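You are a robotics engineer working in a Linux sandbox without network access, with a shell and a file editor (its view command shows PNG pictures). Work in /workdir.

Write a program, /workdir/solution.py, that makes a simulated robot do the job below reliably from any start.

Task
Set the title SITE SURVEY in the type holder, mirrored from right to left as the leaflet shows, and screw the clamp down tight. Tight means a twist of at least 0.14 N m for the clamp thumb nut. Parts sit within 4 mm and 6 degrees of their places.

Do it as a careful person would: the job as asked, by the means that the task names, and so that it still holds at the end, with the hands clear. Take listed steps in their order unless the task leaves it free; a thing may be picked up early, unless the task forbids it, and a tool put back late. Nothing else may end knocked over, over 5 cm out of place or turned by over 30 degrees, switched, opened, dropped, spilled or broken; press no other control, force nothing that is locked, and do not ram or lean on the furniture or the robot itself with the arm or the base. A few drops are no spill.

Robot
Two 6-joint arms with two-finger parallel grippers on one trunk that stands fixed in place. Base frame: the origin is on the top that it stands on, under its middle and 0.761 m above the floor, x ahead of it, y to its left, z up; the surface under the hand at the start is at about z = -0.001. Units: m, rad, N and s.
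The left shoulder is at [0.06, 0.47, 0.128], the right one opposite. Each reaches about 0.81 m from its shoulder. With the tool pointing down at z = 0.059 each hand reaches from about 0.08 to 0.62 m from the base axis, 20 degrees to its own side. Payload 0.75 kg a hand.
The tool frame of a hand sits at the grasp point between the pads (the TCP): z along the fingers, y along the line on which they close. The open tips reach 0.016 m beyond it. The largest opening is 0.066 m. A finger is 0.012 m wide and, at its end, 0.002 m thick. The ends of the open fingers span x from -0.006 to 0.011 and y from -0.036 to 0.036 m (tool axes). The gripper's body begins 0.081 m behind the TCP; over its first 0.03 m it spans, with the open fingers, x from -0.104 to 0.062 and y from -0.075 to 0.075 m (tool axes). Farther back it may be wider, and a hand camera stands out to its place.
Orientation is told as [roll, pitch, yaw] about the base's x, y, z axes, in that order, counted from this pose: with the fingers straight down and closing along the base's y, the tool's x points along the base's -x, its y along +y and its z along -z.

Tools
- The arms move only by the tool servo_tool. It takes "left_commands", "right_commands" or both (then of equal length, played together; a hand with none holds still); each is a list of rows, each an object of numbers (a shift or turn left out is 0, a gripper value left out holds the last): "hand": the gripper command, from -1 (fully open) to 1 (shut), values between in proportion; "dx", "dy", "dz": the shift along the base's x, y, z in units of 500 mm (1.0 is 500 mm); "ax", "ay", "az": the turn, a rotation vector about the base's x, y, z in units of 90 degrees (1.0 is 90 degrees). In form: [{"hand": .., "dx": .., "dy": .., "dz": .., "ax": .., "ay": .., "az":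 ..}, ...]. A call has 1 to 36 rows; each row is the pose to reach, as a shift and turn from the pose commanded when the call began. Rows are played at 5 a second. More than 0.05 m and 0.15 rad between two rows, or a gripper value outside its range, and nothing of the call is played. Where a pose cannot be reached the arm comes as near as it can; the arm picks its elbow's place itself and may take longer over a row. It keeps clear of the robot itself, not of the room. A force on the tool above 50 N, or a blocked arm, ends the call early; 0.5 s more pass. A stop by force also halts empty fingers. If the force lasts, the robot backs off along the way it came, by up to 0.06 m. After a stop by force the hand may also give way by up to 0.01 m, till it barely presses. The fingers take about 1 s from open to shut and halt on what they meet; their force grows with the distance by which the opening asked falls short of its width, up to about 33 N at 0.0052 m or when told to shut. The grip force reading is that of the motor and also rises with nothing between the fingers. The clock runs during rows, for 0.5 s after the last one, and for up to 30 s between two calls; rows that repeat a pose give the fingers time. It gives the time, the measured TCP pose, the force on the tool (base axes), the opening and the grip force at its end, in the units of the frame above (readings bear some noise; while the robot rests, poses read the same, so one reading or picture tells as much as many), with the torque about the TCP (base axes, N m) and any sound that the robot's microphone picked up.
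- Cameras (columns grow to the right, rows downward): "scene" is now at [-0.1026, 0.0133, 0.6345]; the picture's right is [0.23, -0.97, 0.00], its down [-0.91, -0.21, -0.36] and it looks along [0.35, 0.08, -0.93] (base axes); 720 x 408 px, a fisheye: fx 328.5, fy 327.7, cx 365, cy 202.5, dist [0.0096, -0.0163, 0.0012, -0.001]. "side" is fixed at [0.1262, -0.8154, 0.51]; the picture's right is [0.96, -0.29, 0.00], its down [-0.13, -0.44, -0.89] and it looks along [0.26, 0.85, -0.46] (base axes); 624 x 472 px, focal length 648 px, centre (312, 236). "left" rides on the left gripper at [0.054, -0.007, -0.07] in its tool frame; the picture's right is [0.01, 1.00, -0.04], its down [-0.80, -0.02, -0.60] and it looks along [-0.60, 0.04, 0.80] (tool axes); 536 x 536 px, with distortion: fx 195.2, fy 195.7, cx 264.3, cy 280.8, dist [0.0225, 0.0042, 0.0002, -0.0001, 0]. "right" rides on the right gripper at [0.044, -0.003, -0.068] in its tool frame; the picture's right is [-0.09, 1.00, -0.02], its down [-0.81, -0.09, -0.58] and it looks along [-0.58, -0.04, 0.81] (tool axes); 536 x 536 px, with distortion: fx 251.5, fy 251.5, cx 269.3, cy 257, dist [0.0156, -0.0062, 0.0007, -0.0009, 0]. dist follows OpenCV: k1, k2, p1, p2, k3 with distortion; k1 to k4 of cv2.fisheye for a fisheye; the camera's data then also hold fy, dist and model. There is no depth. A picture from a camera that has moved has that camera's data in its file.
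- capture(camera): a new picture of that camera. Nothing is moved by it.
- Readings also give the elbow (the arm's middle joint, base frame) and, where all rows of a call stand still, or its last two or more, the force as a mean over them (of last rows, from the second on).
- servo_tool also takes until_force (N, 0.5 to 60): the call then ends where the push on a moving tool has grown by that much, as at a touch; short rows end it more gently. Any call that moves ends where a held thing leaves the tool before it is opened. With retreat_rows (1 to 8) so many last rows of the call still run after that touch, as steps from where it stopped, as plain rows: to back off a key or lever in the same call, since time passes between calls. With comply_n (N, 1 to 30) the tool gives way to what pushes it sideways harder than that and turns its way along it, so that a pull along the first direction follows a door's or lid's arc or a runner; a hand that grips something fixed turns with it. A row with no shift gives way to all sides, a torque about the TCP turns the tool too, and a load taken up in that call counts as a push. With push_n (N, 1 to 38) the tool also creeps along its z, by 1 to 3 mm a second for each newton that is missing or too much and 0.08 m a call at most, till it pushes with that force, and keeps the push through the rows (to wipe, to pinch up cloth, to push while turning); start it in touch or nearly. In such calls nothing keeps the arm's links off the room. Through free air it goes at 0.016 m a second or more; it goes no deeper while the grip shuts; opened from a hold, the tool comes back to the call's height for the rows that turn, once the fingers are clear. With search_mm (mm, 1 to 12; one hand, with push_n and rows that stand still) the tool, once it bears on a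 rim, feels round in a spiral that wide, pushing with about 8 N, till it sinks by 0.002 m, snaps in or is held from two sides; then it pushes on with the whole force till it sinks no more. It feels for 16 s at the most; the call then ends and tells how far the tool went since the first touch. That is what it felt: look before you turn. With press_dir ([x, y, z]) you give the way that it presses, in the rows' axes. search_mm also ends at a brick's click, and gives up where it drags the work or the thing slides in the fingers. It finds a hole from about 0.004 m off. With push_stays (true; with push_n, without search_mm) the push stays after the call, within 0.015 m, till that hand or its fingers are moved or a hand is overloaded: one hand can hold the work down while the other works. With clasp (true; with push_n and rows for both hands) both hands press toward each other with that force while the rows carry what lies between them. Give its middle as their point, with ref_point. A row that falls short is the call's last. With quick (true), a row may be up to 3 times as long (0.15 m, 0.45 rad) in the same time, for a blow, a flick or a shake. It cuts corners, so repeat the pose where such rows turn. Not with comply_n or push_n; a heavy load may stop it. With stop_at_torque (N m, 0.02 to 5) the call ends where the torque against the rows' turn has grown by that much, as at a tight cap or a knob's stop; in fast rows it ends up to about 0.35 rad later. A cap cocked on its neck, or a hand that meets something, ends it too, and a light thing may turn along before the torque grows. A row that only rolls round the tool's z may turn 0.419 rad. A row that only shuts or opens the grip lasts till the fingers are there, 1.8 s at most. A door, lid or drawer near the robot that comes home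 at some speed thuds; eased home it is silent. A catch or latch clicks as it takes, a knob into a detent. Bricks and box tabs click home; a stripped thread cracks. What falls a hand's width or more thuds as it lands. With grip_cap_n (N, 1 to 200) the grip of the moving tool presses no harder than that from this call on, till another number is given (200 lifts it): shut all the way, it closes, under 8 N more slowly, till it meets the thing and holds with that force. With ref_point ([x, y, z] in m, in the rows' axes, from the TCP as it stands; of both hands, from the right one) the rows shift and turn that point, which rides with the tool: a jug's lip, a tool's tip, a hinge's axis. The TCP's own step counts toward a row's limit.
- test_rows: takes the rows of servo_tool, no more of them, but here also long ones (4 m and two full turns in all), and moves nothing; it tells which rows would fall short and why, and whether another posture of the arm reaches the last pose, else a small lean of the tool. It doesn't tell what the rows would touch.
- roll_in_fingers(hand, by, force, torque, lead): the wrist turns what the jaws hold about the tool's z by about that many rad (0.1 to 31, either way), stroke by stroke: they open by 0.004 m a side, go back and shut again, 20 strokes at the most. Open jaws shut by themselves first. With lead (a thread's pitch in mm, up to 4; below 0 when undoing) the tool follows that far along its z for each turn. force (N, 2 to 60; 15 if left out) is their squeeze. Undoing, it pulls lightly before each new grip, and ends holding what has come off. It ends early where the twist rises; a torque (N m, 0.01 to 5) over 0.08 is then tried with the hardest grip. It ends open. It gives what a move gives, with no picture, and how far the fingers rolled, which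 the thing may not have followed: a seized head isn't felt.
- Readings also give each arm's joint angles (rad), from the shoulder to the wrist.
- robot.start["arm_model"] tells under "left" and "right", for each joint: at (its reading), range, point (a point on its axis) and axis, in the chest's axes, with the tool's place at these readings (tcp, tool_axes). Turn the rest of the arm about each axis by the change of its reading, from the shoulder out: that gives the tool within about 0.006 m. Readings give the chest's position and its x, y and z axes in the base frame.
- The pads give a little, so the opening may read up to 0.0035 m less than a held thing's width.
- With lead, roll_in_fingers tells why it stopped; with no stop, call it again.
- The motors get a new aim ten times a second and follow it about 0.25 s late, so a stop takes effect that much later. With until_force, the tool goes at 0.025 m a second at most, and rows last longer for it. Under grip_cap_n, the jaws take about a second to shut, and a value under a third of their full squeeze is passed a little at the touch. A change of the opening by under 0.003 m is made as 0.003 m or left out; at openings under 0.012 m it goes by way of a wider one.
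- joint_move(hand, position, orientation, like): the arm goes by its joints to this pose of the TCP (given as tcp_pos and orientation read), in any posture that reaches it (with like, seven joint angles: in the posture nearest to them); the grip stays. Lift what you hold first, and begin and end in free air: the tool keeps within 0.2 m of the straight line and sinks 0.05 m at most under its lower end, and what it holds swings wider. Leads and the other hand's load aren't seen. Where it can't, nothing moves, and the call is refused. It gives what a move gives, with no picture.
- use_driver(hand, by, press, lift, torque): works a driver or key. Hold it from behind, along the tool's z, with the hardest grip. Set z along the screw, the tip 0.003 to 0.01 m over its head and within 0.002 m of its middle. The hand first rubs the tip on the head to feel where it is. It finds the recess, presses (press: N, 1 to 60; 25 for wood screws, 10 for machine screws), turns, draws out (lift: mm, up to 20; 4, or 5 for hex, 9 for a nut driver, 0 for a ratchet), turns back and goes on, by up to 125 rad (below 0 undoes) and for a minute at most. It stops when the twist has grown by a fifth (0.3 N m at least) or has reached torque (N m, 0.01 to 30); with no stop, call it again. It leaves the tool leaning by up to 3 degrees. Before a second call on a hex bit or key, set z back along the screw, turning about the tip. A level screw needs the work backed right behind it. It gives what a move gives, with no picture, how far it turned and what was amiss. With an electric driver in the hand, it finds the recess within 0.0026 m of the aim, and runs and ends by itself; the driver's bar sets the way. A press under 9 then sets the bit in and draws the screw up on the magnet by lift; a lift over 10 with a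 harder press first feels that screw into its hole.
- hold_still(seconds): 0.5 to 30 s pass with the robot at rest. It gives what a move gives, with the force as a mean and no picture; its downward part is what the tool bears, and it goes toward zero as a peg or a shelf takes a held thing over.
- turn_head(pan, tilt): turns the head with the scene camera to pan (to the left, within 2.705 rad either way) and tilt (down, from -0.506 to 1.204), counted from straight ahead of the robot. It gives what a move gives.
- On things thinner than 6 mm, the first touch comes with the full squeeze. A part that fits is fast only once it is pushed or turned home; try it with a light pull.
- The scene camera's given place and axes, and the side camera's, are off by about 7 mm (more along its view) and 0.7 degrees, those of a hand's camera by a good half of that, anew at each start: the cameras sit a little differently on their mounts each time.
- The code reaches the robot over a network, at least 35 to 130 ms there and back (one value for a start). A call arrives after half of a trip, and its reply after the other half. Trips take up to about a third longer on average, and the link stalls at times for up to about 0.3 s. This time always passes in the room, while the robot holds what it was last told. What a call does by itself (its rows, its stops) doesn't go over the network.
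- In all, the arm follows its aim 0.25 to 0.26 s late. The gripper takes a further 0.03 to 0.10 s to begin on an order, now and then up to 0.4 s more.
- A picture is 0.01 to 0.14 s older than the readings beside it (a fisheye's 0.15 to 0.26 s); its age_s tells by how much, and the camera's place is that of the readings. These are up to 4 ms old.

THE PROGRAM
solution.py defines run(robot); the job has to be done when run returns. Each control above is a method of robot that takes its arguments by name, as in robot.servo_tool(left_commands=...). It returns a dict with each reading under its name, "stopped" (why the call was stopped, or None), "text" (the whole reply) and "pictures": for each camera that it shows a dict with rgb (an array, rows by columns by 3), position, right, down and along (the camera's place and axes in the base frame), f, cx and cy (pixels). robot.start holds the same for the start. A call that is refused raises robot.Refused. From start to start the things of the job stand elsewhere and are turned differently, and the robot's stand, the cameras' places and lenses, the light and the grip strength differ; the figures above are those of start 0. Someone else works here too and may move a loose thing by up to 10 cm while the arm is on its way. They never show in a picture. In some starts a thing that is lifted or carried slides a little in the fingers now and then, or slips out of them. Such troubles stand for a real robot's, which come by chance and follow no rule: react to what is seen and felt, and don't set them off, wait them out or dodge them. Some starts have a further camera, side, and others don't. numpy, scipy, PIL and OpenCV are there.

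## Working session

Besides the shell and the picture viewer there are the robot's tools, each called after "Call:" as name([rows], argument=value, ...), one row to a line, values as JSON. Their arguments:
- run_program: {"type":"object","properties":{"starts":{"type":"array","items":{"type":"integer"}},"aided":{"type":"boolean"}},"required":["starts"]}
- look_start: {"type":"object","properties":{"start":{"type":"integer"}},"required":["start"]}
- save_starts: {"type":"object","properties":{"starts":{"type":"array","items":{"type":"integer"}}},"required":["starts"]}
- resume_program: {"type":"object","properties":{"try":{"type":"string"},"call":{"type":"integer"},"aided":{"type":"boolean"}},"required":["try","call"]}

Start 0 reads:
time: 0.0
left_tcp_pos: [0.3316, 0.1195, 0.2143]
left_orientation: [0.019, 0.014, -0.007]
left_contact_force: [0.1, -0.8, 0.8]
left_torque: [-0.01, -0.01, 0.02]
left_finger_gap: 0.066
left_grasp_force: 0.0
left_joint angles: [0.911, 0.312, 0.0, 1.197, 0.0, 1.656, 0.904]
left_elbow: [0.151, 0.3519, 0.3949]
right_tcp_pos: [0.3089, -0.172, 0.2822]
right_orientation: [-0.016, 0.012, 0.005]
right_contact_force: [-1.1, -0.3, -0.6]
right_torque: [-0.01, 0.01, 0.02]
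right_finger_gap: 0.066
right_grasp_force: 0.1
right_joint angles: [0.874, 0.134, 0.0, 1.218, 0.0, 1.808, 0.869]
right_elbow: [0.1239, -0.394, 0.4169]
chest position: [0.0001, -0.0003, 0.1281]
chest axes: [[1.0, -0.0002, 0.0], [0.0002, 1.0, 0.0], [0.0, 0.0, 1.0]]
head pan, tilt: [0.227, 1.201]
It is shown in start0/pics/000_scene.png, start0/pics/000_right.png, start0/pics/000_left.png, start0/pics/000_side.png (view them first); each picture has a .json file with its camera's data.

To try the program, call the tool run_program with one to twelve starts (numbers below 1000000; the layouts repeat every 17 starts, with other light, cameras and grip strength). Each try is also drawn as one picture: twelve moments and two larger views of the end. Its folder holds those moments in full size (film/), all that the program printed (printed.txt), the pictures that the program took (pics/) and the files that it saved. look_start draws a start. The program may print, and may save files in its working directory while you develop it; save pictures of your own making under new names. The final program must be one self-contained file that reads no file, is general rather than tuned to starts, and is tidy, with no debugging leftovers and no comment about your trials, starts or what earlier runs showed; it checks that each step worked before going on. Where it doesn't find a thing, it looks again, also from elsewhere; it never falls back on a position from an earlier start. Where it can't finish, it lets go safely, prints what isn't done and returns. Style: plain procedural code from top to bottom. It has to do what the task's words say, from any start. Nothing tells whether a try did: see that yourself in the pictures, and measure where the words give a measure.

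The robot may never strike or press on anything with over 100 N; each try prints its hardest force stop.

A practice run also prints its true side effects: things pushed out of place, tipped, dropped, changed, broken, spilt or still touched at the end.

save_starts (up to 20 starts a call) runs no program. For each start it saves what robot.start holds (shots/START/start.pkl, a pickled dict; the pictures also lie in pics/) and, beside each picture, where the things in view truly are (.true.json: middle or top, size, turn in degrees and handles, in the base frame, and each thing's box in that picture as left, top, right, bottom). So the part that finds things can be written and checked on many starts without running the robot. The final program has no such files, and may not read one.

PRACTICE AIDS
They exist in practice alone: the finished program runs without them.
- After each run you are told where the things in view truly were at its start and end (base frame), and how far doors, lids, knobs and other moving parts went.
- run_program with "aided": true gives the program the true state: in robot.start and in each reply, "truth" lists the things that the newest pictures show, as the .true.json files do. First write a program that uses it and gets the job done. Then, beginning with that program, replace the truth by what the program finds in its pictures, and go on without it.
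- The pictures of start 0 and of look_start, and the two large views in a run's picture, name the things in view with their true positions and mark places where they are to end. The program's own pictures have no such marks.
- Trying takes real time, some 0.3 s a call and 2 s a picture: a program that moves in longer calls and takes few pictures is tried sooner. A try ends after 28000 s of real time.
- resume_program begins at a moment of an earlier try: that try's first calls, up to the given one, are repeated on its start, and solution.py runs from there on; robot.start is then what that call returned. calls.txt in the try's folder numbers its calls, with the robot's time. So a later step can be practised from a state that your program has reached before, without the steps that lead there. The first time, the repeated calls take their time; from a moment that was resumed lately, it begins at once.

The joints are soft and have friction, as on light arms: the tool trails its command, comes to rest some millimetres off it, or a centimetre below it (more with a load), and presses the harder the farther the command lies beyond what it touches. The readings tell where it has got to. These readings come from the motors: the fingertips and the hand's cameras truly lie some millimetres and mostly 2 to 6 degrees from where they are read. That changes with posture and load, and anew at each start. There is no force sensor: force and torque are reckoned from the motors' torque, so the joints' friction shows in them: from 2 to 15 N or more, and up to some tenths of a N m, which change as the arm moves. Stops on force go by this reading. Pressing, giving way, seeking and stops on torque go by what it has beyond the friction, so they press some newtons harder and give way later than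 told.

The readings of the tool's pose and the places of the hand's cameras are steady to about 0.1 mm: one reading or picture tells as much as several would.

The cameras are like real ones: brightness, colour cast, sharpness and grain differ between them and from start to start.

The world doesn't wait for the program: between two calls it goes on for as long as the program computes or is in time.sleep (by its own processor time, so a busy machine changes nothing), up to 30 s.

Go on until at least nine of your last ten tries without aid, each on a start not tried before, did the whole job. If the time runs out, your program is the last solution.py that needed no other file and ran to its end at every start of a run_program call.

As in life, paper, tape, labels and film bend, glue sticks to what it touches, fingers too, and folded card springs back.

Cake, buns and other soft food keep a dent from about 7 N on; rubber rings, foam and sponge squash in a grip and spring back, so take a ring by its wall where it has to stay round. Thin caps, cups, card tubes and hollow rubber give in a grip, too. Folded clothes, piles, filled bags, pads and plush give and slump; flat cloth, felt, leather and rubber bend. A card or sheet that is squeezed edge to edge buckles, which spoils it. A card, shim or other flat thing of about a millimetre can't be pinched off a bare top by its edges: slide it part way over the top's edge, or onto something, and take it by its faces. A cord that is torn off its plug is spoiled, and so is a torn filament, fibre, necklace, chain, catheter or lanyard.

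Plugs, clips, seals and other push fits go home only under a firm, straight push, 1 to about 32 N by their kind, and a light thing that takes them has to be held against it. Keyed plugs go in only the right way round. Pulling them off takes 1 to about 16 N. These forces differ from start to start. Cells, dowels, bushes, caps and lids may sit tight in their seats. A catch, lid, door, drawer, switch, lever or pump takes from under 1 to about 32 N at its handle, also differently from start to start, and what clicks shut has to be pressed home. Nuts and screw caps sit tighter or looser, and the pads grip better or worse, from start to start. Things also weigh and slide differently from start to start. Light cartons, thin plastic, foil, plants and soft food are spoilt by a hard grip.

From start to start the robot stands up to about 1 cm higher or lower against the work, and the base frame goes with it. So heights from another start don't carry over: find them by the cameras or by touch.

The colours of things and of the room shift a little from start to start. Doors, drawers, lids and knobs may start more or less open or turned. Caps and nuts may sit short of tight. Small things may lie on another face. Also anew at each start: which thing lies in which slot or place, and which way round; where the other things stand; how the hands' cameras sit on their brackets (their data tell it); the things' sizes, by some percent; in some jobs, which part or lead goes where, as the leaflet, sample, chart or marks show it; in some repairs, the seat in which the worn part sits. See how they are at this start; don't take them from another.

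```bash
cd /workdir; ls -laR . | head -60; cat start0/pics/*.json; nproc; free -g; python3 -c "import cv2, scipy, numpy; print(cv2.__version__, scipy.__version__, numpy.__version__)"
```

```text
.:
total 16
drwxr-xr-x  4 agent agent 4096 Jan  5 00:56 .
drwxr-xr-x 22 root  root  4096 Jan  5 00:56 ..
drwxr-xr-x  2 agent agent 4096 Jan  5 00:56 pics
drwxr-xr-x  3 agent agent 4096 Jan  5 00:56 start0

./pics:
total 8
drwxr-xr-x 2 agent agent 4096 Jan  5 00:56 .
drwxr-xr-x 4 agent agent 4096 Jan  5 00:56 ..

./start0:
total 12
drwxr-xr-x 3 agent agent 4096 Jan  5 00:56 .
drwxr-xr-x 4 agent agent 4096 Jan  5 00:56 ..
drwxr-xr-x 2 agent agent 4096 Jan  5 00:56 pics

./start0/pics:
total 1716
drwxr-xr-x 2 agent agent   4096 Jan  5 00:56 .
drwxr-xr-x 3 agent agent   4096 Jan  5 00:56 ..
-rw-r--r-- 1 agent agent    274 Jan  1  1970 000_left.json
-rw-r--r-- 1 agent agent 395846 Jan  1  1970 000_left.png
-rw-r--r-- 1 agent agent    276 Jan  1  1970 000_right.json
-rw-r--r-- 1 agent agent 436375 Jan  1  1970 000_right.png
-rw-r--r-- 1 agent agent    272 Jan  1  1970 000_scene.json
-rw-r--r-- 1 agent agent 405406 Jan  1  1970 000_scene.png
-rw-r--r-- 1 agent agent    196 Jan  1  1970 000_side.json
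-rw-r--r-- 1 agent agent 490887 Jan  1  1970 000_side.png
{"position": [0.2796, 0.112, 0.2845], "right": [-0.0036, 0.9983, 0.0591], "down": [0.8084, -0.0318, 0.5877], "along": [0.5885, 0.05, -0.8069], "f": 195.2, "cx": 264.3, "cy": 280.8, "fy": 195.7, "dist": [0.0225, 0.0042, 0.0002, -0.0001, 0], "model": "radial", "age_s": 0.036}{"position": [0.266, -0.1749, 0.35], "right": [0.0854, 0.9963, 0.0028], "down": [0.8178, -0.0717, 0.5711], "along": [0.5692, -0.0465, -0.8209], "f": 251.5, "cx": 269.3, "cy": 257.0, "fy": 251.5, "dist": [0.0156, -0.0062, 0.0007, -0.0009, 0], "model": "radial", "age_s": 0.029}{"position": [-0.1026, 0.0133, 0.6345], "right": [0.2256, -0.9742, 0.0], "down": [-0.908, -0.2102, -0.3624], "along": [0.353, 0.0817, -0.932], "f": 328.5, "cx": 365.0, "cy": 202.5, "fy": 327.7, "dist": [0.0096, -0.0163, 0.0012, -0.001], "model": "fisheye", "age_s": 0.241}{"position": [0.1262, -0.8154, 0.51], "right": [0.9577, -0.2876, 0.0], "down": [-0.1314, -0.4377, -0.8895], "along": [0.2558, 0.8519, -0.457], "f": 648.4, "cx": 312.0, "cy": 236.0, "age_s": 0.025}2
               total        used        free      shared  buff/cache   available
Mem:               3           0           3           0           0           3
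Swap:              0           0           0
4.12.0 1.16.1 2.3.5
```

View /workdir/start0/pics/000_scene.png

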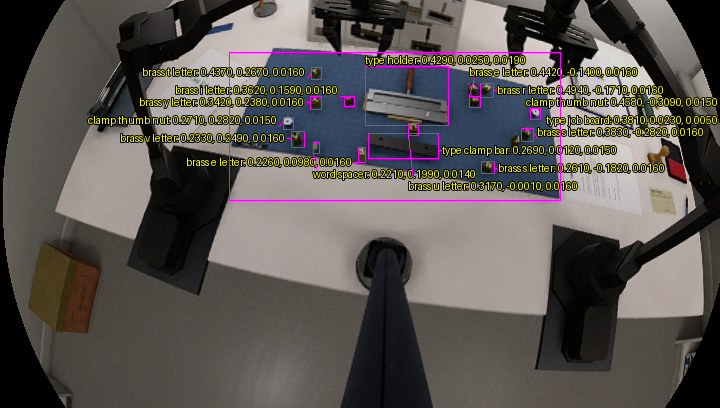

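View /workdir/start0/pics/000_right.png

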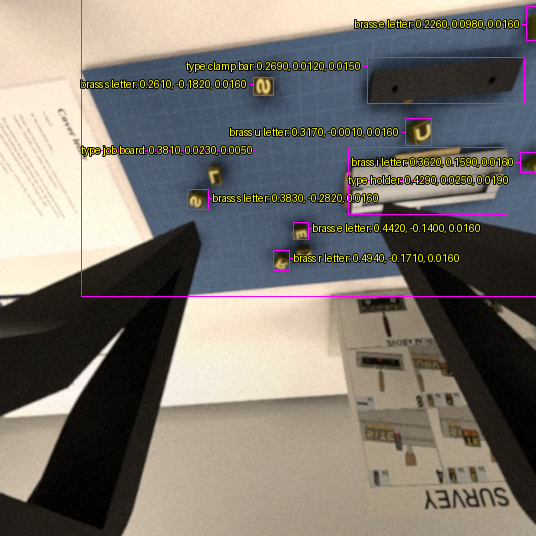

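View /workdir/start0/pics/000_left.png

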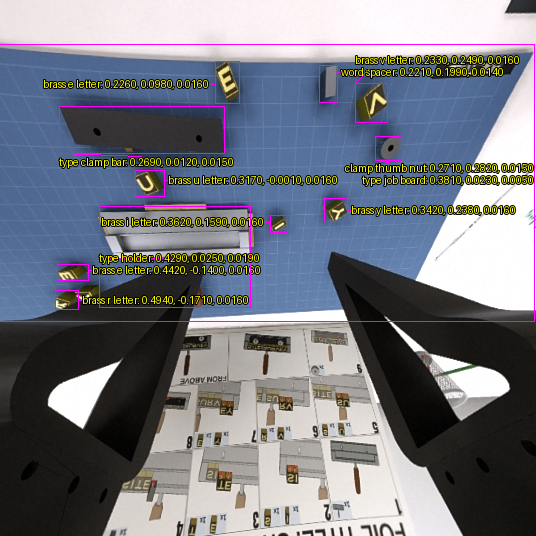

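View /workdir/start0/pics/000_side.png

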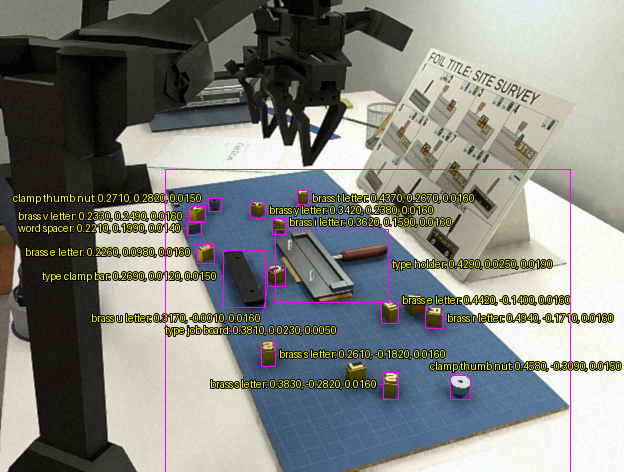

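Call:
save_starts(starts=[0,1,2,3,4,5,6,7,8,9,10,11,12,13,14,15,16])

```text
shots/0: start.pkl, pics/000_scene.true.json, pics/000_right.true.json, pics/000_left.true.json, pics/000_side.true.json
shots/1: start.pkl, pics/000_scene.true.json, pics/000_right.true.json, pics/000_left.true.json, pics/000_side.true.json
shots/2: start.pkl, pics/000_scene.true.json, pics/000_right.true.json, pics/000_left.true.json, pics/000_side.true.json
shots/3: start.pkl, pics/000_scene.true.json, pics/000_right.true.json, pics/000_left.true.json, pics/000_side.true.json
shots/4: start.pkl, pics/000_scene.true.json, pics/000_right.true.json, pics/000_left.true.json, pics/000_side.true.json
shots/5: start.pkl, pics/000_scene.true.json, pics/000_right.true.json, pics/000_left.true.json, pics/000_side.true.json
shots/6: start.pkl, pics/000_scene.true.json, pics/000_right.true.json, pics/000_left.true.json, pics/000_side.true.json
shots/7: start.pkl, pics/000_scene.true.json, pics/000_right.true.json, pics/000_left.true.json, pics/000_side.true.json
shots/8: start.pkl, pics/000_scene.true.json, pics/000_right.true.json, pics/000_left.true.json, pics/000_side.true.json
shots/9: start.pkl, pics/000_scene.true.json, pics/000_right.true.json, pics/000_left.true.json, pics/000_side.true.json
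shots/10: start.pkl, pics/000_scene.true.json, pics/000_right.true.json, pics/000_left.true.json, pics/000_side.true.json
shots/11: start.pkl, pics/000_scene.true.json, pics/000_right.true.json, pics/000_left.true.json, pics/000_side.true.json
shots/12: start.pkl, pics/000_scene.true.json, pics/000_right.true.json, pics/000_left.true.json, pics/000_side.true.json
shots/13: start.pkl, pics/000_scene.true.json, pics/000_right.true.json, pics/000_left.true.json, pics/000_side.true.json
shots/14: start.pkl, pics/000_scene.true.json, pics/000_right.true.json, pics/000_left.true.json, pics/000_side.true.json
shots/15: start.pkl, pics/000_scene.true.json, pics/000_right.true.json, pics/000_left.true.json, pics/000_side.true.json
shots/16: start.pkl, pics/000_scene.true.json, pics/000_right.true.json, pics/000_left.true.json, pics/000_side.true.json
```

```bash
cd /workdir; ls shots/0 shots/0/pics; cat shots/0/pics/000_side.true.json; echo; python3 -c "
import pickle
d=pickle.load(open('shots/0/start.pkl','rb'))
for k,v in d.items():
    if k=='pictures':
        for c,p in v.items(): print(c,{a:(b if a!='rgb' else b.shape) for a,b in p.items()})
    else: print(k,':',v)
"
```

```text
shots/0:
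pics
start.pkl

shots/0/pics:
000_left.json
000_left.png
000_left.true.json
000_right.json
000_right.png
000_right.true.json
000_scene.json
000_scene.png
000_scene.true.json
000_side.json
000_side.png
000_side.true.json
{"time_s": 0.0, "things": [{"name": "brass s letter", "centre": [0.383, -0.282, 0.016], "size": [0.015, 0.021, 0.023], "yaw": 154.0, "tilt": 0, "foot_top_z": [0.005, 0.028], "box": [383, 372, 398, 399]}, {"name": "brass i letter", "centre": [0.362, 0.159, 0.016], "size": [0.009, 0.021, 0.023], "yaw": 36.0, "tilt": 0, "foot_top_z": [0.005, 0.028], "box": [272, 218, 285, 234]}, {"name": "brass t letter", "centre": [0.437, 0.267, 0.016], "size": [0.016, 0.021, 0.023], "yaw": 73.0, "tilt": 0, "foot_top_z": [0.005, 0.028], "box": [297, 190, 308, 204]}, {"name": "brass e letter", "centre": [0.226, 0.098, 0.016], "size": [0.013, 0.021, 0.023], "yaw": -64.0, "tilt": 0, "foot_top_z": [0.005, 0.028], "box": [197, 244, 214, 263]}, {"name": "word spacer", "centre": [0.221, 0.199, 0.014], "size": [0.011, 0.021, 0.019], "yaw": 101.0, "tilt": 0, "foot_top_z": [0.005, 0.023], "box": [187, 221, 201, 235]}, {"name": "brass s letter", "centre": [0.261, -0.182, 0.016], "size": [0.015, 0.021, 0.023], "yaw": -6.0, "tilt": 0, "foot_top_z": [0.005, 0.028], "box": [261, 341, 275, 366]}, {"name": "brass u letter", "centre": [0.317, -0.001, 0.016], "size": [0.017, 0.021, 0.023], "yaw": 112.0, "tilt": 0, "foot_top_z": [0.005, 0.028], "box": [267, 265, 285, 286]}, {"name": "brass r letter", "centre": [0.494, -0.171, 0.016], "size": [0.016, 0.021, 0.023], "yaw": -120.0, "tilt": 0, "foot_top_z": [0.005, 0.028], "box": [425, 307, 443, 328]}, {"name": "brass v letter", "centre": [0.233, 0.249, 0.016], "size": [0.018, 0.021, 0.023], "yaw": -53.0, "tilt": 0, "foot_top_z": [0.005, 0.028], "box":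 [189, 206, 205, 222]}, {"name": "brass e letter", "centre": [0.442, -0.14, 0.016], "size": [0.013, 0.021, 0.023], "yaw": -171.0, "tilt": 0, "foot_top_z": [0.005, 0.028], "box": [381, 301, 398, 323]}, {"name": "brass y letter", "centre": [0.342, 0.238, 0.016], "size": [0.017, 0.021, 0.023], "yaw": -144.0, "tilt": 0, "foot_top_z": [0.005, 0.028], "box": [250, 201, 265, 218]}, {"name": "type clamp bar", "centre": [0.269, 0.012, 0.015], "size": [0.154, 0.03, 0.008], "yaw": 91.0, "tilt": 0, "foot_top_z": [0.011, 0.019], "box": [223, 250, 265, 307]}, {"name": "clamp thumb nut", "centre": [0.271, 0.282, 0.015], "size": [0.022, 0.022, 0.02], "yaw": 47.0, "tilt": 0, "foot_top_z": [0.005, 0.024], "box": [208, 198, 221, 211]}, {"name": "clamp thumb nut", "centre": [0.458, -0.309, 0.015], "size": [0.022, 0.022, 0.02], "yaw": -178.0, "tilt": 0, "foot_top_z": [0.005, 0.024], "box": [450, 375, 470, 399]}, {"name": "type holder", "centre": [0.429, 0.025, 0.019], "size": [0.19, 0.16, 0.029], "yaw": -87.0, "tilt": 0, "foot_top_z": [0.005, 0.033], "box": [275, 229, 388, 302]}, {"name": "type job board", "centre": [0.381, 0.023, 0.005], "size": [0.789, 0.335, 0.012], "yaw": -87.0, "tilt": 0, "foot_top_z": [-0.001, 0.011], "box": [165, 169, 570, 472]}]}
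stopped : None
text : time: 0.0
left_tcp_pos: [0.3316, 0.1195, 0.2143]
left_orientation: [0.019, 0.014, -0.007]
left_contact_force: [0.1, -0.8, 0.8]
left_torque: [-0.01, -0.01, 0.02]
left_finger_gap: 0.066
left_grasp_force: 0.0
left_joint angles: [0.911, 0.312, 0.0, 1.197, 0.0, 1.656, 0.904]
left_elbow: [0.151, 0.3519, 0.3949]
right_tcp_pos: [0.3089, -0.172, 0.2822]
right_orientation: [-0.016, 0.012, 0.005]
right_contact_force: [-1.1, -0.3, -0.6]
right_torque: [-0.01, 0.01, 0.02]
right_finger_gap: 0.066
right_grasp_force: 0.1
right_joint angles: [0.874, 0.134, 0.0, 1.218, 0.0, 1.808, 0.869]
right_elbow: [0.1239, -0.394, 0.4169]
chest position: [0.0001, -0.0003, 0.1281]
chest axes: [[1.0, -0.0002, 0.0], [0.0002, 1.0, 0.0], [0.0, 0.0, 1.0]]
head pan, tilt: [0.227, 1.201]
time : 0.0
left_tcp_pos : [0.3316, 0.1195, 0.2143]
left_orientation : [0.019, 0.014, -0.007]
left_contact_force : [0.1, -0.8, 0.8]
left_torque : [-0.01, -0.01, 0.02]
left_finger_gap : 0.066
left_grasp_force : 0.0
left_joint angles : [0.911, 0.312, 0.0, 1.197, 0.0, 1.656, 0.904]
left_elbow : [0.151, 0.3519, 0.3949]
right_tcp_pos : [0.3089, -0.172, 0.2822]
right_orientation : [-0.016, 0.012, 0.005]
right_contact_force : [-1.1, -0.3, -0.6]
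right_torque : [-0.01, 0.01, 0.02]
right_finger_gap : 0.066
right_grasp_force : 0.1
right_joint angles : [0.874, 0.134, 0.0, 1.218, 0.0, 1.808, 0.869]
right_elbow : [0.1239, -0.394, 0.4169]
chest position : [0.0001, -0.0003, 0.1281]
chest axes : [[1.0, -0.0002, 0.0], [0.0002, 1.0, 0.0], [0.0, 0.0, 1.0]]
head pan, tilt : [0.227, 1.201]
scene {'position': array([-0.1026,  0.0133,  0.6345]), 'right': array([ 0.2256, -0.9742,  0.    ]), 'down': array([-0.908 , -0.2102, -0.3624]), 'along': array([ 0.353 ,  0.0817, -0.932 ]), 'f': 328.5, 'cx': 365.0, 'cy': 202.5, 'fy': 327.7, 'dist': array([ 0.0096, -0.0163,  0.0012, -0.001 ]), 'model': 'fisheye', 'age_s': 0.241, 'rgb': (408, 720, 3)}
right {'position': array([ 0.266 , -0.1749,  0.35  ]), 'right': array([0.0854, 0.9963, 0.0028]), 'down': array([ 0.8178, -0.0717,  0.5711]), 'along': array([ 0.5692, -0.0465, -0.8209]), 'f': 251.5, 'cx': 269.3, 'cy': 257.0, 'fy': 251.5, 'dist': array([ 0.0156, -0.0062,  0.0007, -0.0009,  0.    ]), 'model': 'radial', 'age_s': 0.029, 'rgb': (536, 536, 3)}
left {'position': array([0.2796, 0.112 , 0.2845]), 'right': array([-0.0036,  0.9983,  0.0591]), 'down': array([ 0.8084, -0.0318,  0.5877]), 'along': array([ 0.5885,  0.05  , -0.8069]), 'f': 195.2, 'cx': 264.3, 'cy': 280.8, 'fy': 195.7, 'dist': array([ 0.0225,  0.0042,  0.0002, -0.0001,  0.    ]), 'model': 'radial', 'age_s': 0.036, 'rgb': (536, 536, 3)}
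side {'position': array([ 0.1262, -0.8154,  0.51  ]), 'right': array([ 0.9577, -0.2876,  0.    ]), 'down': array([-0.1314, -0.4377, -0.8895]), 'along': array([ 0.2558,  0.8519, -0.457 ]), 'f': 648.4, 'cx': 312.0, 'cy': 236.0, 'age_s': 0.025, 'rgb': (472, 624, 3)}
arm_model : {'left': {'at': [0.91176, 0.31189, 0.0, 1.19695, 0.00017, 1.65702, 0.90426], 'range': [[-3.05433, 3.05433], [-1.81514, 1.22173], [0.0, 0.0], [0.03491, 3.10669], [-3.05433, 3.05433], [-1.8326, 2.19911], [-3.05433, 3.05433]], 'point': [[0.06, 0.47, -0.048], [0.06, 0.47, 0.0], [0.06, 0.47, 0.0], [0.1511, 0.3524, 0.2673], [0.2733, 0.1946, 0.2797], [0.3344, 0.1157, 0.2859], [0.3328, 0.1177, 0.1811]], 'axis': [[0.0, 0.0, -1.0], [0.7906, 0.6123, 0.0], [0.0, 0.0, 0.0], [0.7906, 0.6123, 0.0], [-0.6111, 0.7891, -0.0619], [0.7906, 0.6123, -0.0002], [0.015, -0.0191, 0.9997]], 'slides': [False, False, False, False, False, False, False], 'tcp': [0.3315, 0.1195, 0.0862], 'tool_axes': [[-0.9999, 0.0067, 0.0144], [0.007, 0.9998, 0.019], [-0.0142, 0.0191, -0.9997]]}, 'right': {'at': [0.87458, 0.13509, 0.0, 1.21876, 0.00087, 1.80816, 0.86848], 'range': [[-3.05433, 3.05433], [-1.81514, 1.22173], [0.0, 0.0], [0.03491, 3.10669], [-3.05433, 3.05433], [-1.8326, 2.19911], [-3.05433, 3.05433]], 'point': [[0.06, -0.47, -0.048], [0.06, -0.47, 0.0], [0.06, -0.47, 0.0], [0.1238, -0.3937, 0.2893], [0.249, -0.2438, 0.3323], [0.3116, -0.1689, 0.3538], [0.3102, -0.1705, 0.2491]], 'axis': [[0.0, 0.0, 1.0], [-0.7673, 0.6413, 0.0], [0.0, 0.0, 0.0], [-0.7673, 0.6413, 0.0], [0.6263, 0.7493, 0.2151], [-0.7674, 0.6412, 0.0008], [-0.0138, -0.0153, -0.9998]], 'slides': [False, False, False, False, False, False, False], 'tcp': [0.309, -0.172, 0.1541], 'tool_axes': [[-0.9999, -0.0055, 0.0131], [-0.0057, 0.9999, -0.0152], [-0.013, -0.0153, -0.9998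]]}}
```

View /workdir/shots/0/pics/000_side.png

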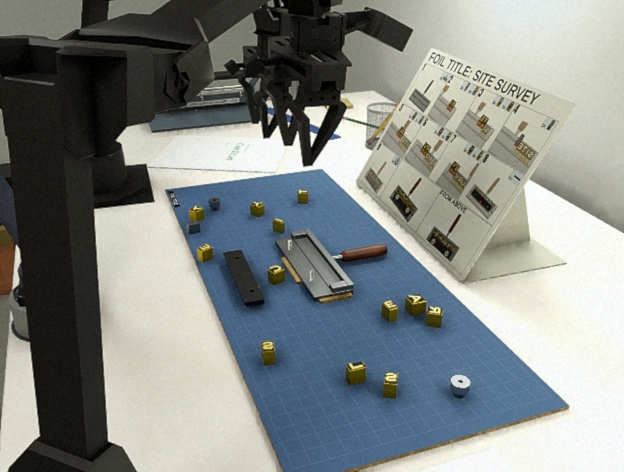

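```bash
cd /workdir; cat > overview.py <<'E'
import json,glob,pickle,numpy as np
from PIL import Image
for s in range(17):
    d=pickle.load(open(f'shots/{s}/start.pkl','rb'))
    print('==',s,list(d['pictures']),d['left_tcp_pos'],d['right_tcp_pos'],d['head pan, tilt'],[(c,p['f'],p['rgb'].shape[:2]) for c,p in d['pictures'].items()])
    th={}
    for f in glob.glob(f'shots/{s}/pics/*.true.json'):
        for t in json.load(open(f))['things']:
            th[(t['name'],tuple(t['centre']))]=t
    for k,t in sorted(th.items()):
        if s<3 or 'letter' not in t['name'] or t['tilt']!=0:
            print('   ',t['name'],t['centre'],t['size'],t['yaw'],t['tilt'],t['foot_top_z'],{a:b for a,b in t.items() if a not in ('name','centre','size','yaw','tilt','foot_top_z','box')})
E
python3 overview.py
```

```text
== 0 ['scene', 'right', 'left', 'side'] [0.3316, 0.1195, 0.2143] [0.3089, -0.172, 0.2822] [0.227, 1.201] [('scene', 328.5, (408, 720)), ('right', 251.5, (536, 536)), ('left', 195.2, (536, 536)), ('side', 648.4, (472, 624))]
    brass e letter [0.226, 0.098, 0.016] [0.013, 0.021, 0.023] -64.0 0 [0.005, 0.028] {}
    brass e letter [0.442, -0.14, 0.016] [0.013, 0.021, 0.023] -171.0 0 [0.005, 0.028] {}
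    brass i letter [0.362, 0.159, 0.016] [0.009, 0.021, 0.023] 36.0 0 [0.005, 0.028] {}
    brass r letter [0.494, -0.171, 0.016] [0.016, 0.021, 0.023] -120.0 0 [0.005, 0.028] {}
    brass s letter [0.261, -0.182, 0.016] [0.015, 0.021, 0.023] -6.0 0 [0.005, 0.028] {}
    brass s letter [0.383, -0.282, 0.016] [0.015, 0.021, 0.023] 154.0 0 [0.005, 0.028] {}
    brass t letter [0.437, 0.267, 0.016] [0.016, 0.021, 0.023] 73.0 0 [0.005, 0.028] {}
    brass u letter [0.317, -0.001, 0.016] [0.017, 0.021, 0.023] 112.0 0 [0.005, 0.028] {}
    brass v letter [0.233, 0.249, 0.016] [0.018, 0.021, 0.023] -53.0 0 [0.005, 0.028] {}
    brass y letter [0.342, 0.238, 0.016] [0.017, 0.021, 0.023] -144.0 0 [0.005, 0.028] {}
    clamp thumb nut [0.271, 0.282, 0.015] [0.022, 0.022, 0.02] 47.0 0 [0.005, 0.024] {}
    clamp thumb nut [0.458, -0.309, 0.015] [0.022, 0.022, 0.02] -178.0 0 [0.005, 0.024] {}
    type clamp bar [0.269, 0.012, 0.015] [0.154, 0.03, 0.008] 91.0 0 [0.011, 0.019] {}
    type holder [0.429, 0.025, 0.019] [0.19, 0.16, 0.029] -87.0 0 [0.005, 0.033] {}
    type job board [0.381, 0.023, 0.005] [0.789, 0.335, 0.012] -87.0 0 [-0.001, 0.011] {}
    word spacer [0.221, 0.199, 0.014] [0.011, 0.021, 0.019] 101.0 0 [0.005, 0.023] {}
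== 1 ['scene', 'right', 'left', 'side'] [0.3474, 0.3349, 0.3086] [0.2865, 0.0032, 0.2065] [0.623, 1.136] [('scene', 341.2, (408, 720)), ('right', 245.4, (536, 536)), ('left', 250.0, (536, 536)), ('side', 569.1, (472, 624))]
    brass e letter [0.196, -0.003, 0.01] [0.013, 0.019, 0.022] 159.0 0 [-0.001, 0.021] {}
    brass e letter [0.212, -0.058, 0.01] [0.013, 0.019, 0.022] -82.0 0 [-0.001, 0.021] {}
    brass i letter [0.327, 0.42, 0.01] [0.008, 0.019, 0.022] -29.0 0 [-0.001, 0.021] {}
    brass r letter [0.159, 0.137, 0.004] [0.015, 0.019, 0.022] -77.0 0 [-0.006, 0.015] {}
    brass s letter [0.301, -0.046, 0.01] [0.014, 0.019, 0.022] -5.0 0 [-0.001, 0.021] {}
    brass s letter [0.322, -0.221, 0.01] [0.014, 0.019, 0.022] -95.0 0 [-0.001, 0.021] {}
    brass t letter [0.146, 0.308, 0.004] [0.015, 0.019, 0.022] -34.0 0 [-0.006, 0.015] {}
    brass u letter [0.213, 0.199, 0.01] [0.016, 0.019, 0.022] -127.0 0 [-0.001, 0.021] {}
    brass v letter [0.331, 0.238, 0.01] [0.017, 0.019, 0.022] -131.0 0 [-0.001, 0.021] {}
    brass y letter [0.195, 0.283, 0.01] [0.016, 0.019, 0.022] -61.0 0 [-0.001, 0.021] {}
    clamp thumb nut [0.374, 0.392, 0.008] [0.02, 0.02, 0.019] -17.0 0 [-0.001, 0.018] {}
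    clamp thumb nut [0.416, -0.183, 0.008] [0.02, 0.02, 0.019] 91.0 0 [-0.001, 0.018] {}
    type clamp bar [0.246, 0.085, 0.008] [0.145, 0.028, 0.007] 82.0 0 [0.005, 0.012] {}
    type holder [0.385, 0.093, 0.013] [0.178, 0.15, 0.027] -89.0 0 [-0.001, 0.026] {}
    type job board [0.339, 0.092, -0.001] [0.741, 0.315, 0.011] -89.0 0 [-0.006, 0.005] {}
    word spacer [0.449, 0.232, 0.008] [0.01, 0.019, 0.018] 152.0 0 [-0.001, 0.017] {}
== 2 ['scene', 'right', 'left', 'side'] [0.351, 0.0251, 0.2066] [0.3262, -0.2618, 0.258] [0.122, 1.044] [('scene', 349.0, (408, 720)), ('right', 209.7, (536, 536)), ('left', 201.4, (536, 536)), ('side', 566.2, (472, 624))]
    brass e letter [0.229, -0.219, 0.01] [0.013, 0.02, 0.022] 129.0 0 [-0.001, 0.021] {}
    brass e letter [0.4, -0.223, 0.01] [0.013, 0.02, 0.022] 21.0 0 [-0.001, 0.021] {}
    brass i letter [0.416, 0.092, 0.01] [0.009, 0.02, 0.022] -137.0 0 [-0.001, 0.021] {}
    brass r letter [0.427, -0.353, 0.01] [0.016, 0.02, 0.022] -37.0 0 [-0.001, 0.021] {}
    brass s letter [0.253, 0.007, 0.01] [0.014, 0.02, 0.022] 5.0 0 [-0.001, 0.021] {}
    brass s letter [0.254, -0.161, 0.01] [0.014, 0.02, 0.022] 45.0 0 [-0.001, 0.021] {}
    brass t letter [0.51, 0.145, 0.01] [0.015, 0.02, 0.022] 89.0 0 [-0.001, 0.021] {}
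    brass u letter [0.219, -0.071, 0.007] [0.016, 0.02, 0.022] 65.0 24 [-0.007, 0.021] {}
    brass v letter [0.362, 0.263, 0.01] [0.017, 0.02, 0.022] 58.0 0 [-0.001, 0.021] {}
    brass y letter [0.327, 0.253, 0.01] [0.017, 0.02, 0.022] -152.0 0 [-0.001, 0.021] {}
    clamp thumb nut [0.318, -0.378, 0.008] [0.021, 0.021, 0.019] 75.0 0 [-0.001, 0.018] {}
    clamp thumb nut [0.333, 0.075, 0.008] [0.021, 0.021, 0.019] 121.0 0 [-0.001, 0.018] {}
    type clamp bar [0.289, -0.049, 0.008] [0.149, 0.029, 0.008] -91.0 0 [0.004, 0.012] {}
    type holder [0.439, -0.051, 0.013] [0.184, 0.155, 0.028] -91.0 0 [-0.001, 0.026] {}
    type job board [0.393, -0.05, -0.001] [0.764, 0.325, 0.011] -91.0 0 [-0.007, 0.004] {}
    word spacer [0.252, 0.115, 0.008] [0.01, 0.02, 0.018] -134.0 0 [-0.001, 0.017] {}
== 3 ['scene', 'right', 'left', 'side'] [0.4124, 0.3231, 0.2157] [0.2858, -0.0193, 0.2135] [0.169, 0.688] [('scene', 335.6, (408, 720)), ('right', 251.6, (536, 536)), ('left', 259.3, (536, 536)), ('side', 648.4, (472, 624))]
    brass y letter [0.208, 0.135, 0.01] [0.017, 0.02, 0.023] -72.0 90 [-0.001, 0.02] {}
    clamp thumb nut [0.34, -0.099, 0.015] [0.021, 0.021, 0.019] -91.0 0 [0.005, 0.025] {}
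    clamp thumb nut [0.373, 0.355, 0.015] [0.021, 0.021, 0.019] 128.0 0 [0.005, 0.025] {}
    type clamp bar [0.295, 0.043, 0.015] [0.152, 0.029, 0.008] 78.0 0 [0.011, 0.019] {}
    type holder [0.439, 0.028, 0.019] [0.188, 0.158, 0.028] -93.0 0 [0.005, 0.033] {}
    type job board [0.392, 0.03, 0.005] [0.78, 0.331, 0.012] -93.0 0 [-0.001, 0.011] {}
    word spacer [0.503, 0.254, 0.014] [0.011, 0.02, 0.019] -131.0 0 [0.005, 0.024] {}
== 4 ['scene', 'right', 'left', 'side'] [0.3481, 0.0494, 0.2041] [0.3446, -0.2367, 0.2483] [0.134, 0.791] [('scene', 357.9, (408, 720)), ('right', 240.7, (536, 536)), ('left', 237.4, (536, 536)), ('side', 560.6, (472, 624))]
    clamp thumb nut [0.315, -0.152, 0.005] [0.02, 0.02, 0.018] 128.0 0 [-0.004, 0.014] {}
    clamp thumb nut [0.494, 0.195, 0.005] [0.02, 0.02, 0.018] -127.0 0 [-0.004, 0.014] {}
    type clamp bar [0.281, -0.055, 0.005] [0.145, 0.028, 0.007] 89.0 0 [0.001, 0.009] {}
    type holder [0.426, -0.057, 0.009] [0.178, 0.15, 0.027] -91.0 0 [-0.004, 0.023] {}
    type job board [0.381, -0.056, -0.004] [0.74, 0.314, 0.011] -91.0 0 [-0.01, 0.001] {}
    word spacer [0.457, 0.123, 0.005] [0.01, 0.019, 0.018] -143.0 0 [-0.004, 0.013] {}
== 5 ['scene', 'right', 'left', 'side'] [0.322, 0.2675, 0.2761] [0.3503, -0.0235, 0.2071] [0.274, 0.792] [('scene', 365.9, (408, 720)), ('right', 225.7, (536, 536)), ('left', 236.5, (536, 536)), ('side', 595.5, (472, 624))]
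    clamp thumb nut [0.248, 0.021, 0.009] [0.022, 0.022, 0.02] -173.0 0 [-0.001, 0.019] {}
    clamp thumb nut [0.424, 0.327, 0.009] [0.022, 0.022, 0.02] -15.0 0 [-0.001, 0.019] {}
    type clamp bar [0.292, 0.0, 0.009] [0.154, 0.03, 0.008] 83.0 0 [0.005, 0.013] {}
    type holder [0.441, 0.0, 0.013] [0.19, 0.16, 0.029] -92.0 0 [-0.001, 0.028] {}
    type job board [0.393, 0.001, -0.001] [0.788, 0.335, 0.012] -92.0 0 [-0.007, 0.005] {}
    word spacer [0.213, 0.222, 0.002] [0.011, 0.021, 0.019] 180.0 0 [-0.007, 0.012] {}
== 6 ['scene', 'right', 'left', 'side'] [0.382, 0.4427, 0.2419] [0.2864, 0.0018, 0.2046] [0.318, 1.122] [('scene', 341.6, (408, 720)), ('right', 249.9, (536, 536)), ('left', 256.4, (536, 536)), ('side', 648.4, (472, 624))]
    clamp thumb nut [0.186, 0.216, 0.0] [0.021, 0.021, 0.019] -59.0 0 [-0.01, 0.01] {}
    clamp thumb nut [0.321, 0.396, 0.006] [0.021, 0.021, 0.019] -104.0 0 [-0.004, 0.015] {}
    type clamp bar [0.268, 0.128, 0.006] [0.152, 0.029, 0.008] -95.0 0 [0.002, 0.01] {}
    type holder [0.425, 0.138, 0.01] [0.187, 0.157, 0.028] -86.0 0 [-0.004, 0.024] {}
    word spacer [0.185, 0.31, -0.001] [0.01, 0.02, 0.018] -120.0 0 [-0.01, 0.009] {}
== 7 ['scene', 'right', 'left', 'side'] [0.333, 0.116, 0.2123] [0.3555, -0.2185, 0.2138] [0.564, 1.201] [('scene', 362.1, (408, 720)), ('right', 213.4, (536, 536)), ('left', 212.4, (536, 536)), ('side', 582.4, (472, 624))]
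    clamp thumb nut [0.155, 0.153, 0.007] [0.021, 0.021, 0.019] -126.0 0 [-0.002, 0.017] {}
    clamp thumb nut [0.215, 0.187, 0.013] [0.021, 0.021, 0.019] 172.0 0 [0.003, 0.022] {}
    type clamp bar [0.242, 0.056, 0.013] [0.148, 0.028, 0.008] -104.0 0 [0.009, 0.017] {}
    type holder [0.396, 0.061, 0.017] [0.182, 0.153, 0.027] -86.0 0 [0.003, 0.031] {}
    word spacer [0.455, 0.269, 0.012] [0.01, 0.02, 0.018] -156.0 0 [0.003, 0.021] {}
== 8 ['scene', 'right', 'left', 'side'] [0.334, 0.1116, 0.2106] [0.37, -0.1908, 0.2119] [0.082, 0.747] [('scene', 359.7, (408, 720)), ('right', 231.5, (536, 536)), ('left', 196.0, (536, 536)), ('side', 603.4, (472, 624))]
    clamp thumb nut [0.212, -0.179, 0.011] [0.021, 0.021, 0.019] 149.0 0 [0.002, 0.021] {}
    clamp thumb nut [0.335, -0.308, 0.011] [0.021, 0.021, 0.019] 108.0 0 [0.002, 0.021] {}
    type clamp bar [0.257, -0.015, 0.011] [0.148, 0.028, 0.008] -87.0 0 [0.008, 0.015] {}
    word spacer [0.168, 0.121, 0.005] [0.01, 0.02, 0.018] 119.0 0 [-0.004, 0.014] {}
== 9 ['scene', 'right', 'left', 'side'] [0.2698, 0.2306, 0.3107] [0.3437, -0.0672, 0.2074] [-0.302, 1.201] [('scene', 336.9, (408, 720)), ('right', 232.1, (536, 536)), ('left', 221.8, (536, 536)), ('side', 520.7, (472, 624))]
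    clamp thumb nut [0.325, -0.01, 0.009] [0.021, 0.021, 0.02] -138.0 0 [-0.001, 0.019] {}
    clamp thumb nut [0.389, 0.35, 0.009] [0.021, 0.021, 0.02] -23.0 0 [-0.001, 0.019] {}
    type clamp bar [0.278, 0.011, 0.009] [0.153, 0.029, 0.008] 96.0 0 [0.005, 0.013] {}
    type holder [0.432, 0.04, 0.013] [0.188, 0.158, 0.028] -85.0 0 [-0.001, 0.028] {}
    type job board [0.384, 0.035, -0.001] [0.78, 0.332, 0.012] -85.0 0 [-0.007, 0.005] {}
    word spacer [0.248, 0.312, 0.009] [0.011, 0.02, 0.019] -114.0 0 [-0.001, 0.018] {}
== 10 ['scene', 'right', 'left', 'side'] [0.2995, 0.1882, 0.2646] [0.336, -0.1003, 0.2073] [0.503, 1.086] [('scene', 340.8, (408, 720)), ('right', 242.0, (536, 536)), ('left', 242.9, (536, 536)), ('side', 592.1, (472, 624))]
    clamp thumb nut [0.241, 0.11, 0.008] [0.021, 0.021, 0.019] -160.0 0 [-0.001, 0.018] {}
    clamp thumb nut [0.514, -0.049, 0.008] [0.021, 0.021, 0.019] 126.0 0 [-0.001, 0.018] {}
    type clamp bar [0.281, 0.1, 0.008] [0.15, 0.029, 0.008] 80.0 0 [0.005, 0.012] {}
    word spacer [0.253, 0.401, 0.008] [0.01, 0.02, 0.018] 70.0 0 [-0.001, 0.017] {}
== 11 ['scene', 'right', 'left', 'side'] [0.3601, 0.2128, 0.2326] [0.3388, -0.0926, 0.2104] [-0.194, 1.201] [('scene', 355.6, (408, 720)), ('right', 234.8, (536, 536)), ('left', 206.3, (536, 536)), ('side', 568.6, (472, 624))]
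    clamp thumb nut [0.191, -0.164, 0.011] [0.021, 0.021, 0.019] -180.0 0 [0.002, 0.021] {}
    clamp thumb nut [0.271, 0.342, 0.011] [0.021, 0.021, 0.019] -101.0 0 [0.002, 0.021] {}
    type clamp bar [0.244, 0.026, 0.011] [0.149, 0.029, 0.008] 71.0 0 [0.008, 0.015] {}
    type holder [0.396, 0.014, 0.016] [0.183, 0.154, 0.028] -91.0 0 [0.002, 0.029] {}
    word spacer [0.428, 0.281, 0.011] [0.01, 0.02, 0.018] 29.0 0 [0.002, 0.02] {}
== 12 ['scene', 'right', 'left', 'side'] [0.3473, 0.0593, 0.2096] [0.2865, -0.2086, 0.3061] [-0.271, 1.18] [('scene', 344.3, (408, 720)), ('right', 217.8, (536, 536)), ('left', 273.0, (536, 536)), ('side', 565.7, (472, 624))]
    clamp thumb nut [0.185, 0.04, 0.011] [0.022, 0.022, 0.02] -58.0 0 [0.001, 0.021] {}
    clamp thumb nut [0.225, 0.235, 0.011] [0.022, 0.022, 0.02] 105.0 0 [0.001, 0.021] {}
    type clamp bar [0.24, -0.066, 0.011] [0.156, 0.03, 0.008] 89.0 0 [0.007, 0.015] {}
    type holder [0.397, -0.069, 0.015] [0.192, 0.161, 0.029] -91.0 0 [0.001, 0.03] {}
    type job board [0.348, -0.068, 0.001] [0.797, 0.339, 0.012] -91.0 0 [-0.005, 0.007] {}
    word spacer [0.183, 0.126, 0.01] [0.011, 0.021, 0.019] 28.0 0 [0.001, 0.02] {}
== 13 ['scene', 'right', 'left', 'side'] [0.3225, 0.1439, 0.2157] [0.3106, -0.1672, 0.2802] [-0.112, 1.079] [('scene', 353.1, (408, 720)), ('right', 194.3, (536, 536)), ('left', 229.5, (536, 536)), ('side', 648.4, (472, 624))]
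    brass i letter [0.181, 0.251, 0.004] [0.009, 0.021, 0.023] 105.0 90 [0.0, 0.009] {}
    clamp thumb nut [0.184, -0.125, 0.01] [0.022, 0.022, 0.02] 171.0 0 [0.0, 0.019] {}
    clamp thumb nut [0.262, 0.144, 0.016] [0.022, 0.022, 0.02] -80.0 0 [0.006, 0.025] {}
    type clamp bar [0.266, 0.027, 0.016] [0.154, 0.03, 0.008] 96.0 0 [0.012, 0.019] {}
    type holder [0.415, 0.045, 0.02] [0.189, 0.159, 0.029] -89.0 0 [0.006, 0.034] {}
    type job board [0.367, 0.044, 0.006] [0.786, 0.334, 0.012] -89.0 0 [0.0, 0.012] {}
    word spacer [0.456, 0.251, 0.015] [0.011, 0.021, 0.019] -160.0 0 [0.006, 0.024] {}
== 14 ['scene', 'right', 'left', 'side'] [0.3153, 0.1601, 0.2373] [0.3315, -0.1183, 0.2369] [0.028, 1.201] [('scene', 336.1, (408, 720)), ('right', 242.4, (536, 536)), ('left', 221.6, (536, 536)), ('side', 602.1, (472, 624))]
    clamp thumb nut [0.243, -0.171, 0.015] [0.021, 0.021, 0.019] -56.0 0 [0.005, 0.024] {}
    clamp thumb nut [0.295, 0.183, 0.015] [0.021, 0.021, 0.019] -84.0 0 [0.005, 0.024] {}
    type clamp bar [0.261, 0.072, 0.015] [0.148, 0.029, 0.008] -98.0 0 [0.011, 0.019] {}
    word spacer [0.31, 0.231, 0.014] [0.01, 0.02, 0.018] 19.0 0 [0.005, 0.023] {}
== 15 ['scene', 'right', 'left', 'side'] [0.3583, 0.2151, 0.2144] [0.3314, -0.1177, 0.2137] [0.04, 0.677] [('scene', 330.9, (408, 720)), ('right', 262.2, (536, 536)), ('left', 234.4, (536, 536)), ('side', 561.3, (472, 624))]
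    clamp thumb nut [0.232, 0.255, 0.014] [0.022, 0.022, 0.02] -105.0 0 [0.004, 0.024] {}
    clamp thumb nut [0.355, -0.282, 0.014] [0.022, 0.022, 0.02] -75.0 0 [0.004, 0.024] {}
    type clamp bar [0.253, 0.019, 0.014] [0.154, 0.03, 0.008] 96.0 0 [0.01, 0.018] {}
    word spacer [0.236, 0.173, 0.013] [0.011, 0.021, 0.019] 144.0 0 [0.004, 0.023] {}
== 16 ['scene', 'right', 'left', 'side'] [0.2809, 0.2163, 0.2905] [0.3359, -0.1011, 0.206] [0.157, 0.768] [('scene', 333.5, (408, 720)), ('right', 194.0, (536, 536)), ('left', 195.0, (536, 536)), ('side', 535.3, (472, 624))]
    clamp thumb nut [0.309, 0.362, 0.007] [0.022, 0.022, 0.02] 42.0 0 [-0.003, 0.017] {}
    clamp thumb nut [0.342, -0.27, 0.007] [0.022, 0.022, 0.02] 144.0 0 [-0.003, 0.017] {}
    type clamp bar [0.279, 0.057, 0.007] [0.156, 0.03, 0.008] 85.0 0 [0.003, 0.011] {}
    word spacer [0.513, 0.227, 0.006] [0.011, 0.021, 0.019] -79.0 0 [-0.003, 0.016] {}
```

```bash
cd /workdir; python3 -c "
from PIL import Image
W=Image.new('RGB',(624*3,472*3))
for i,s in enumerate(range(1,10)):
    W.paste(Image.open(f'shots/{s}/pics/000_side.png'),((i%3)*624,(i//3)*472))
W.save('pics/sides.png')
"
```

```text
(no output)
```

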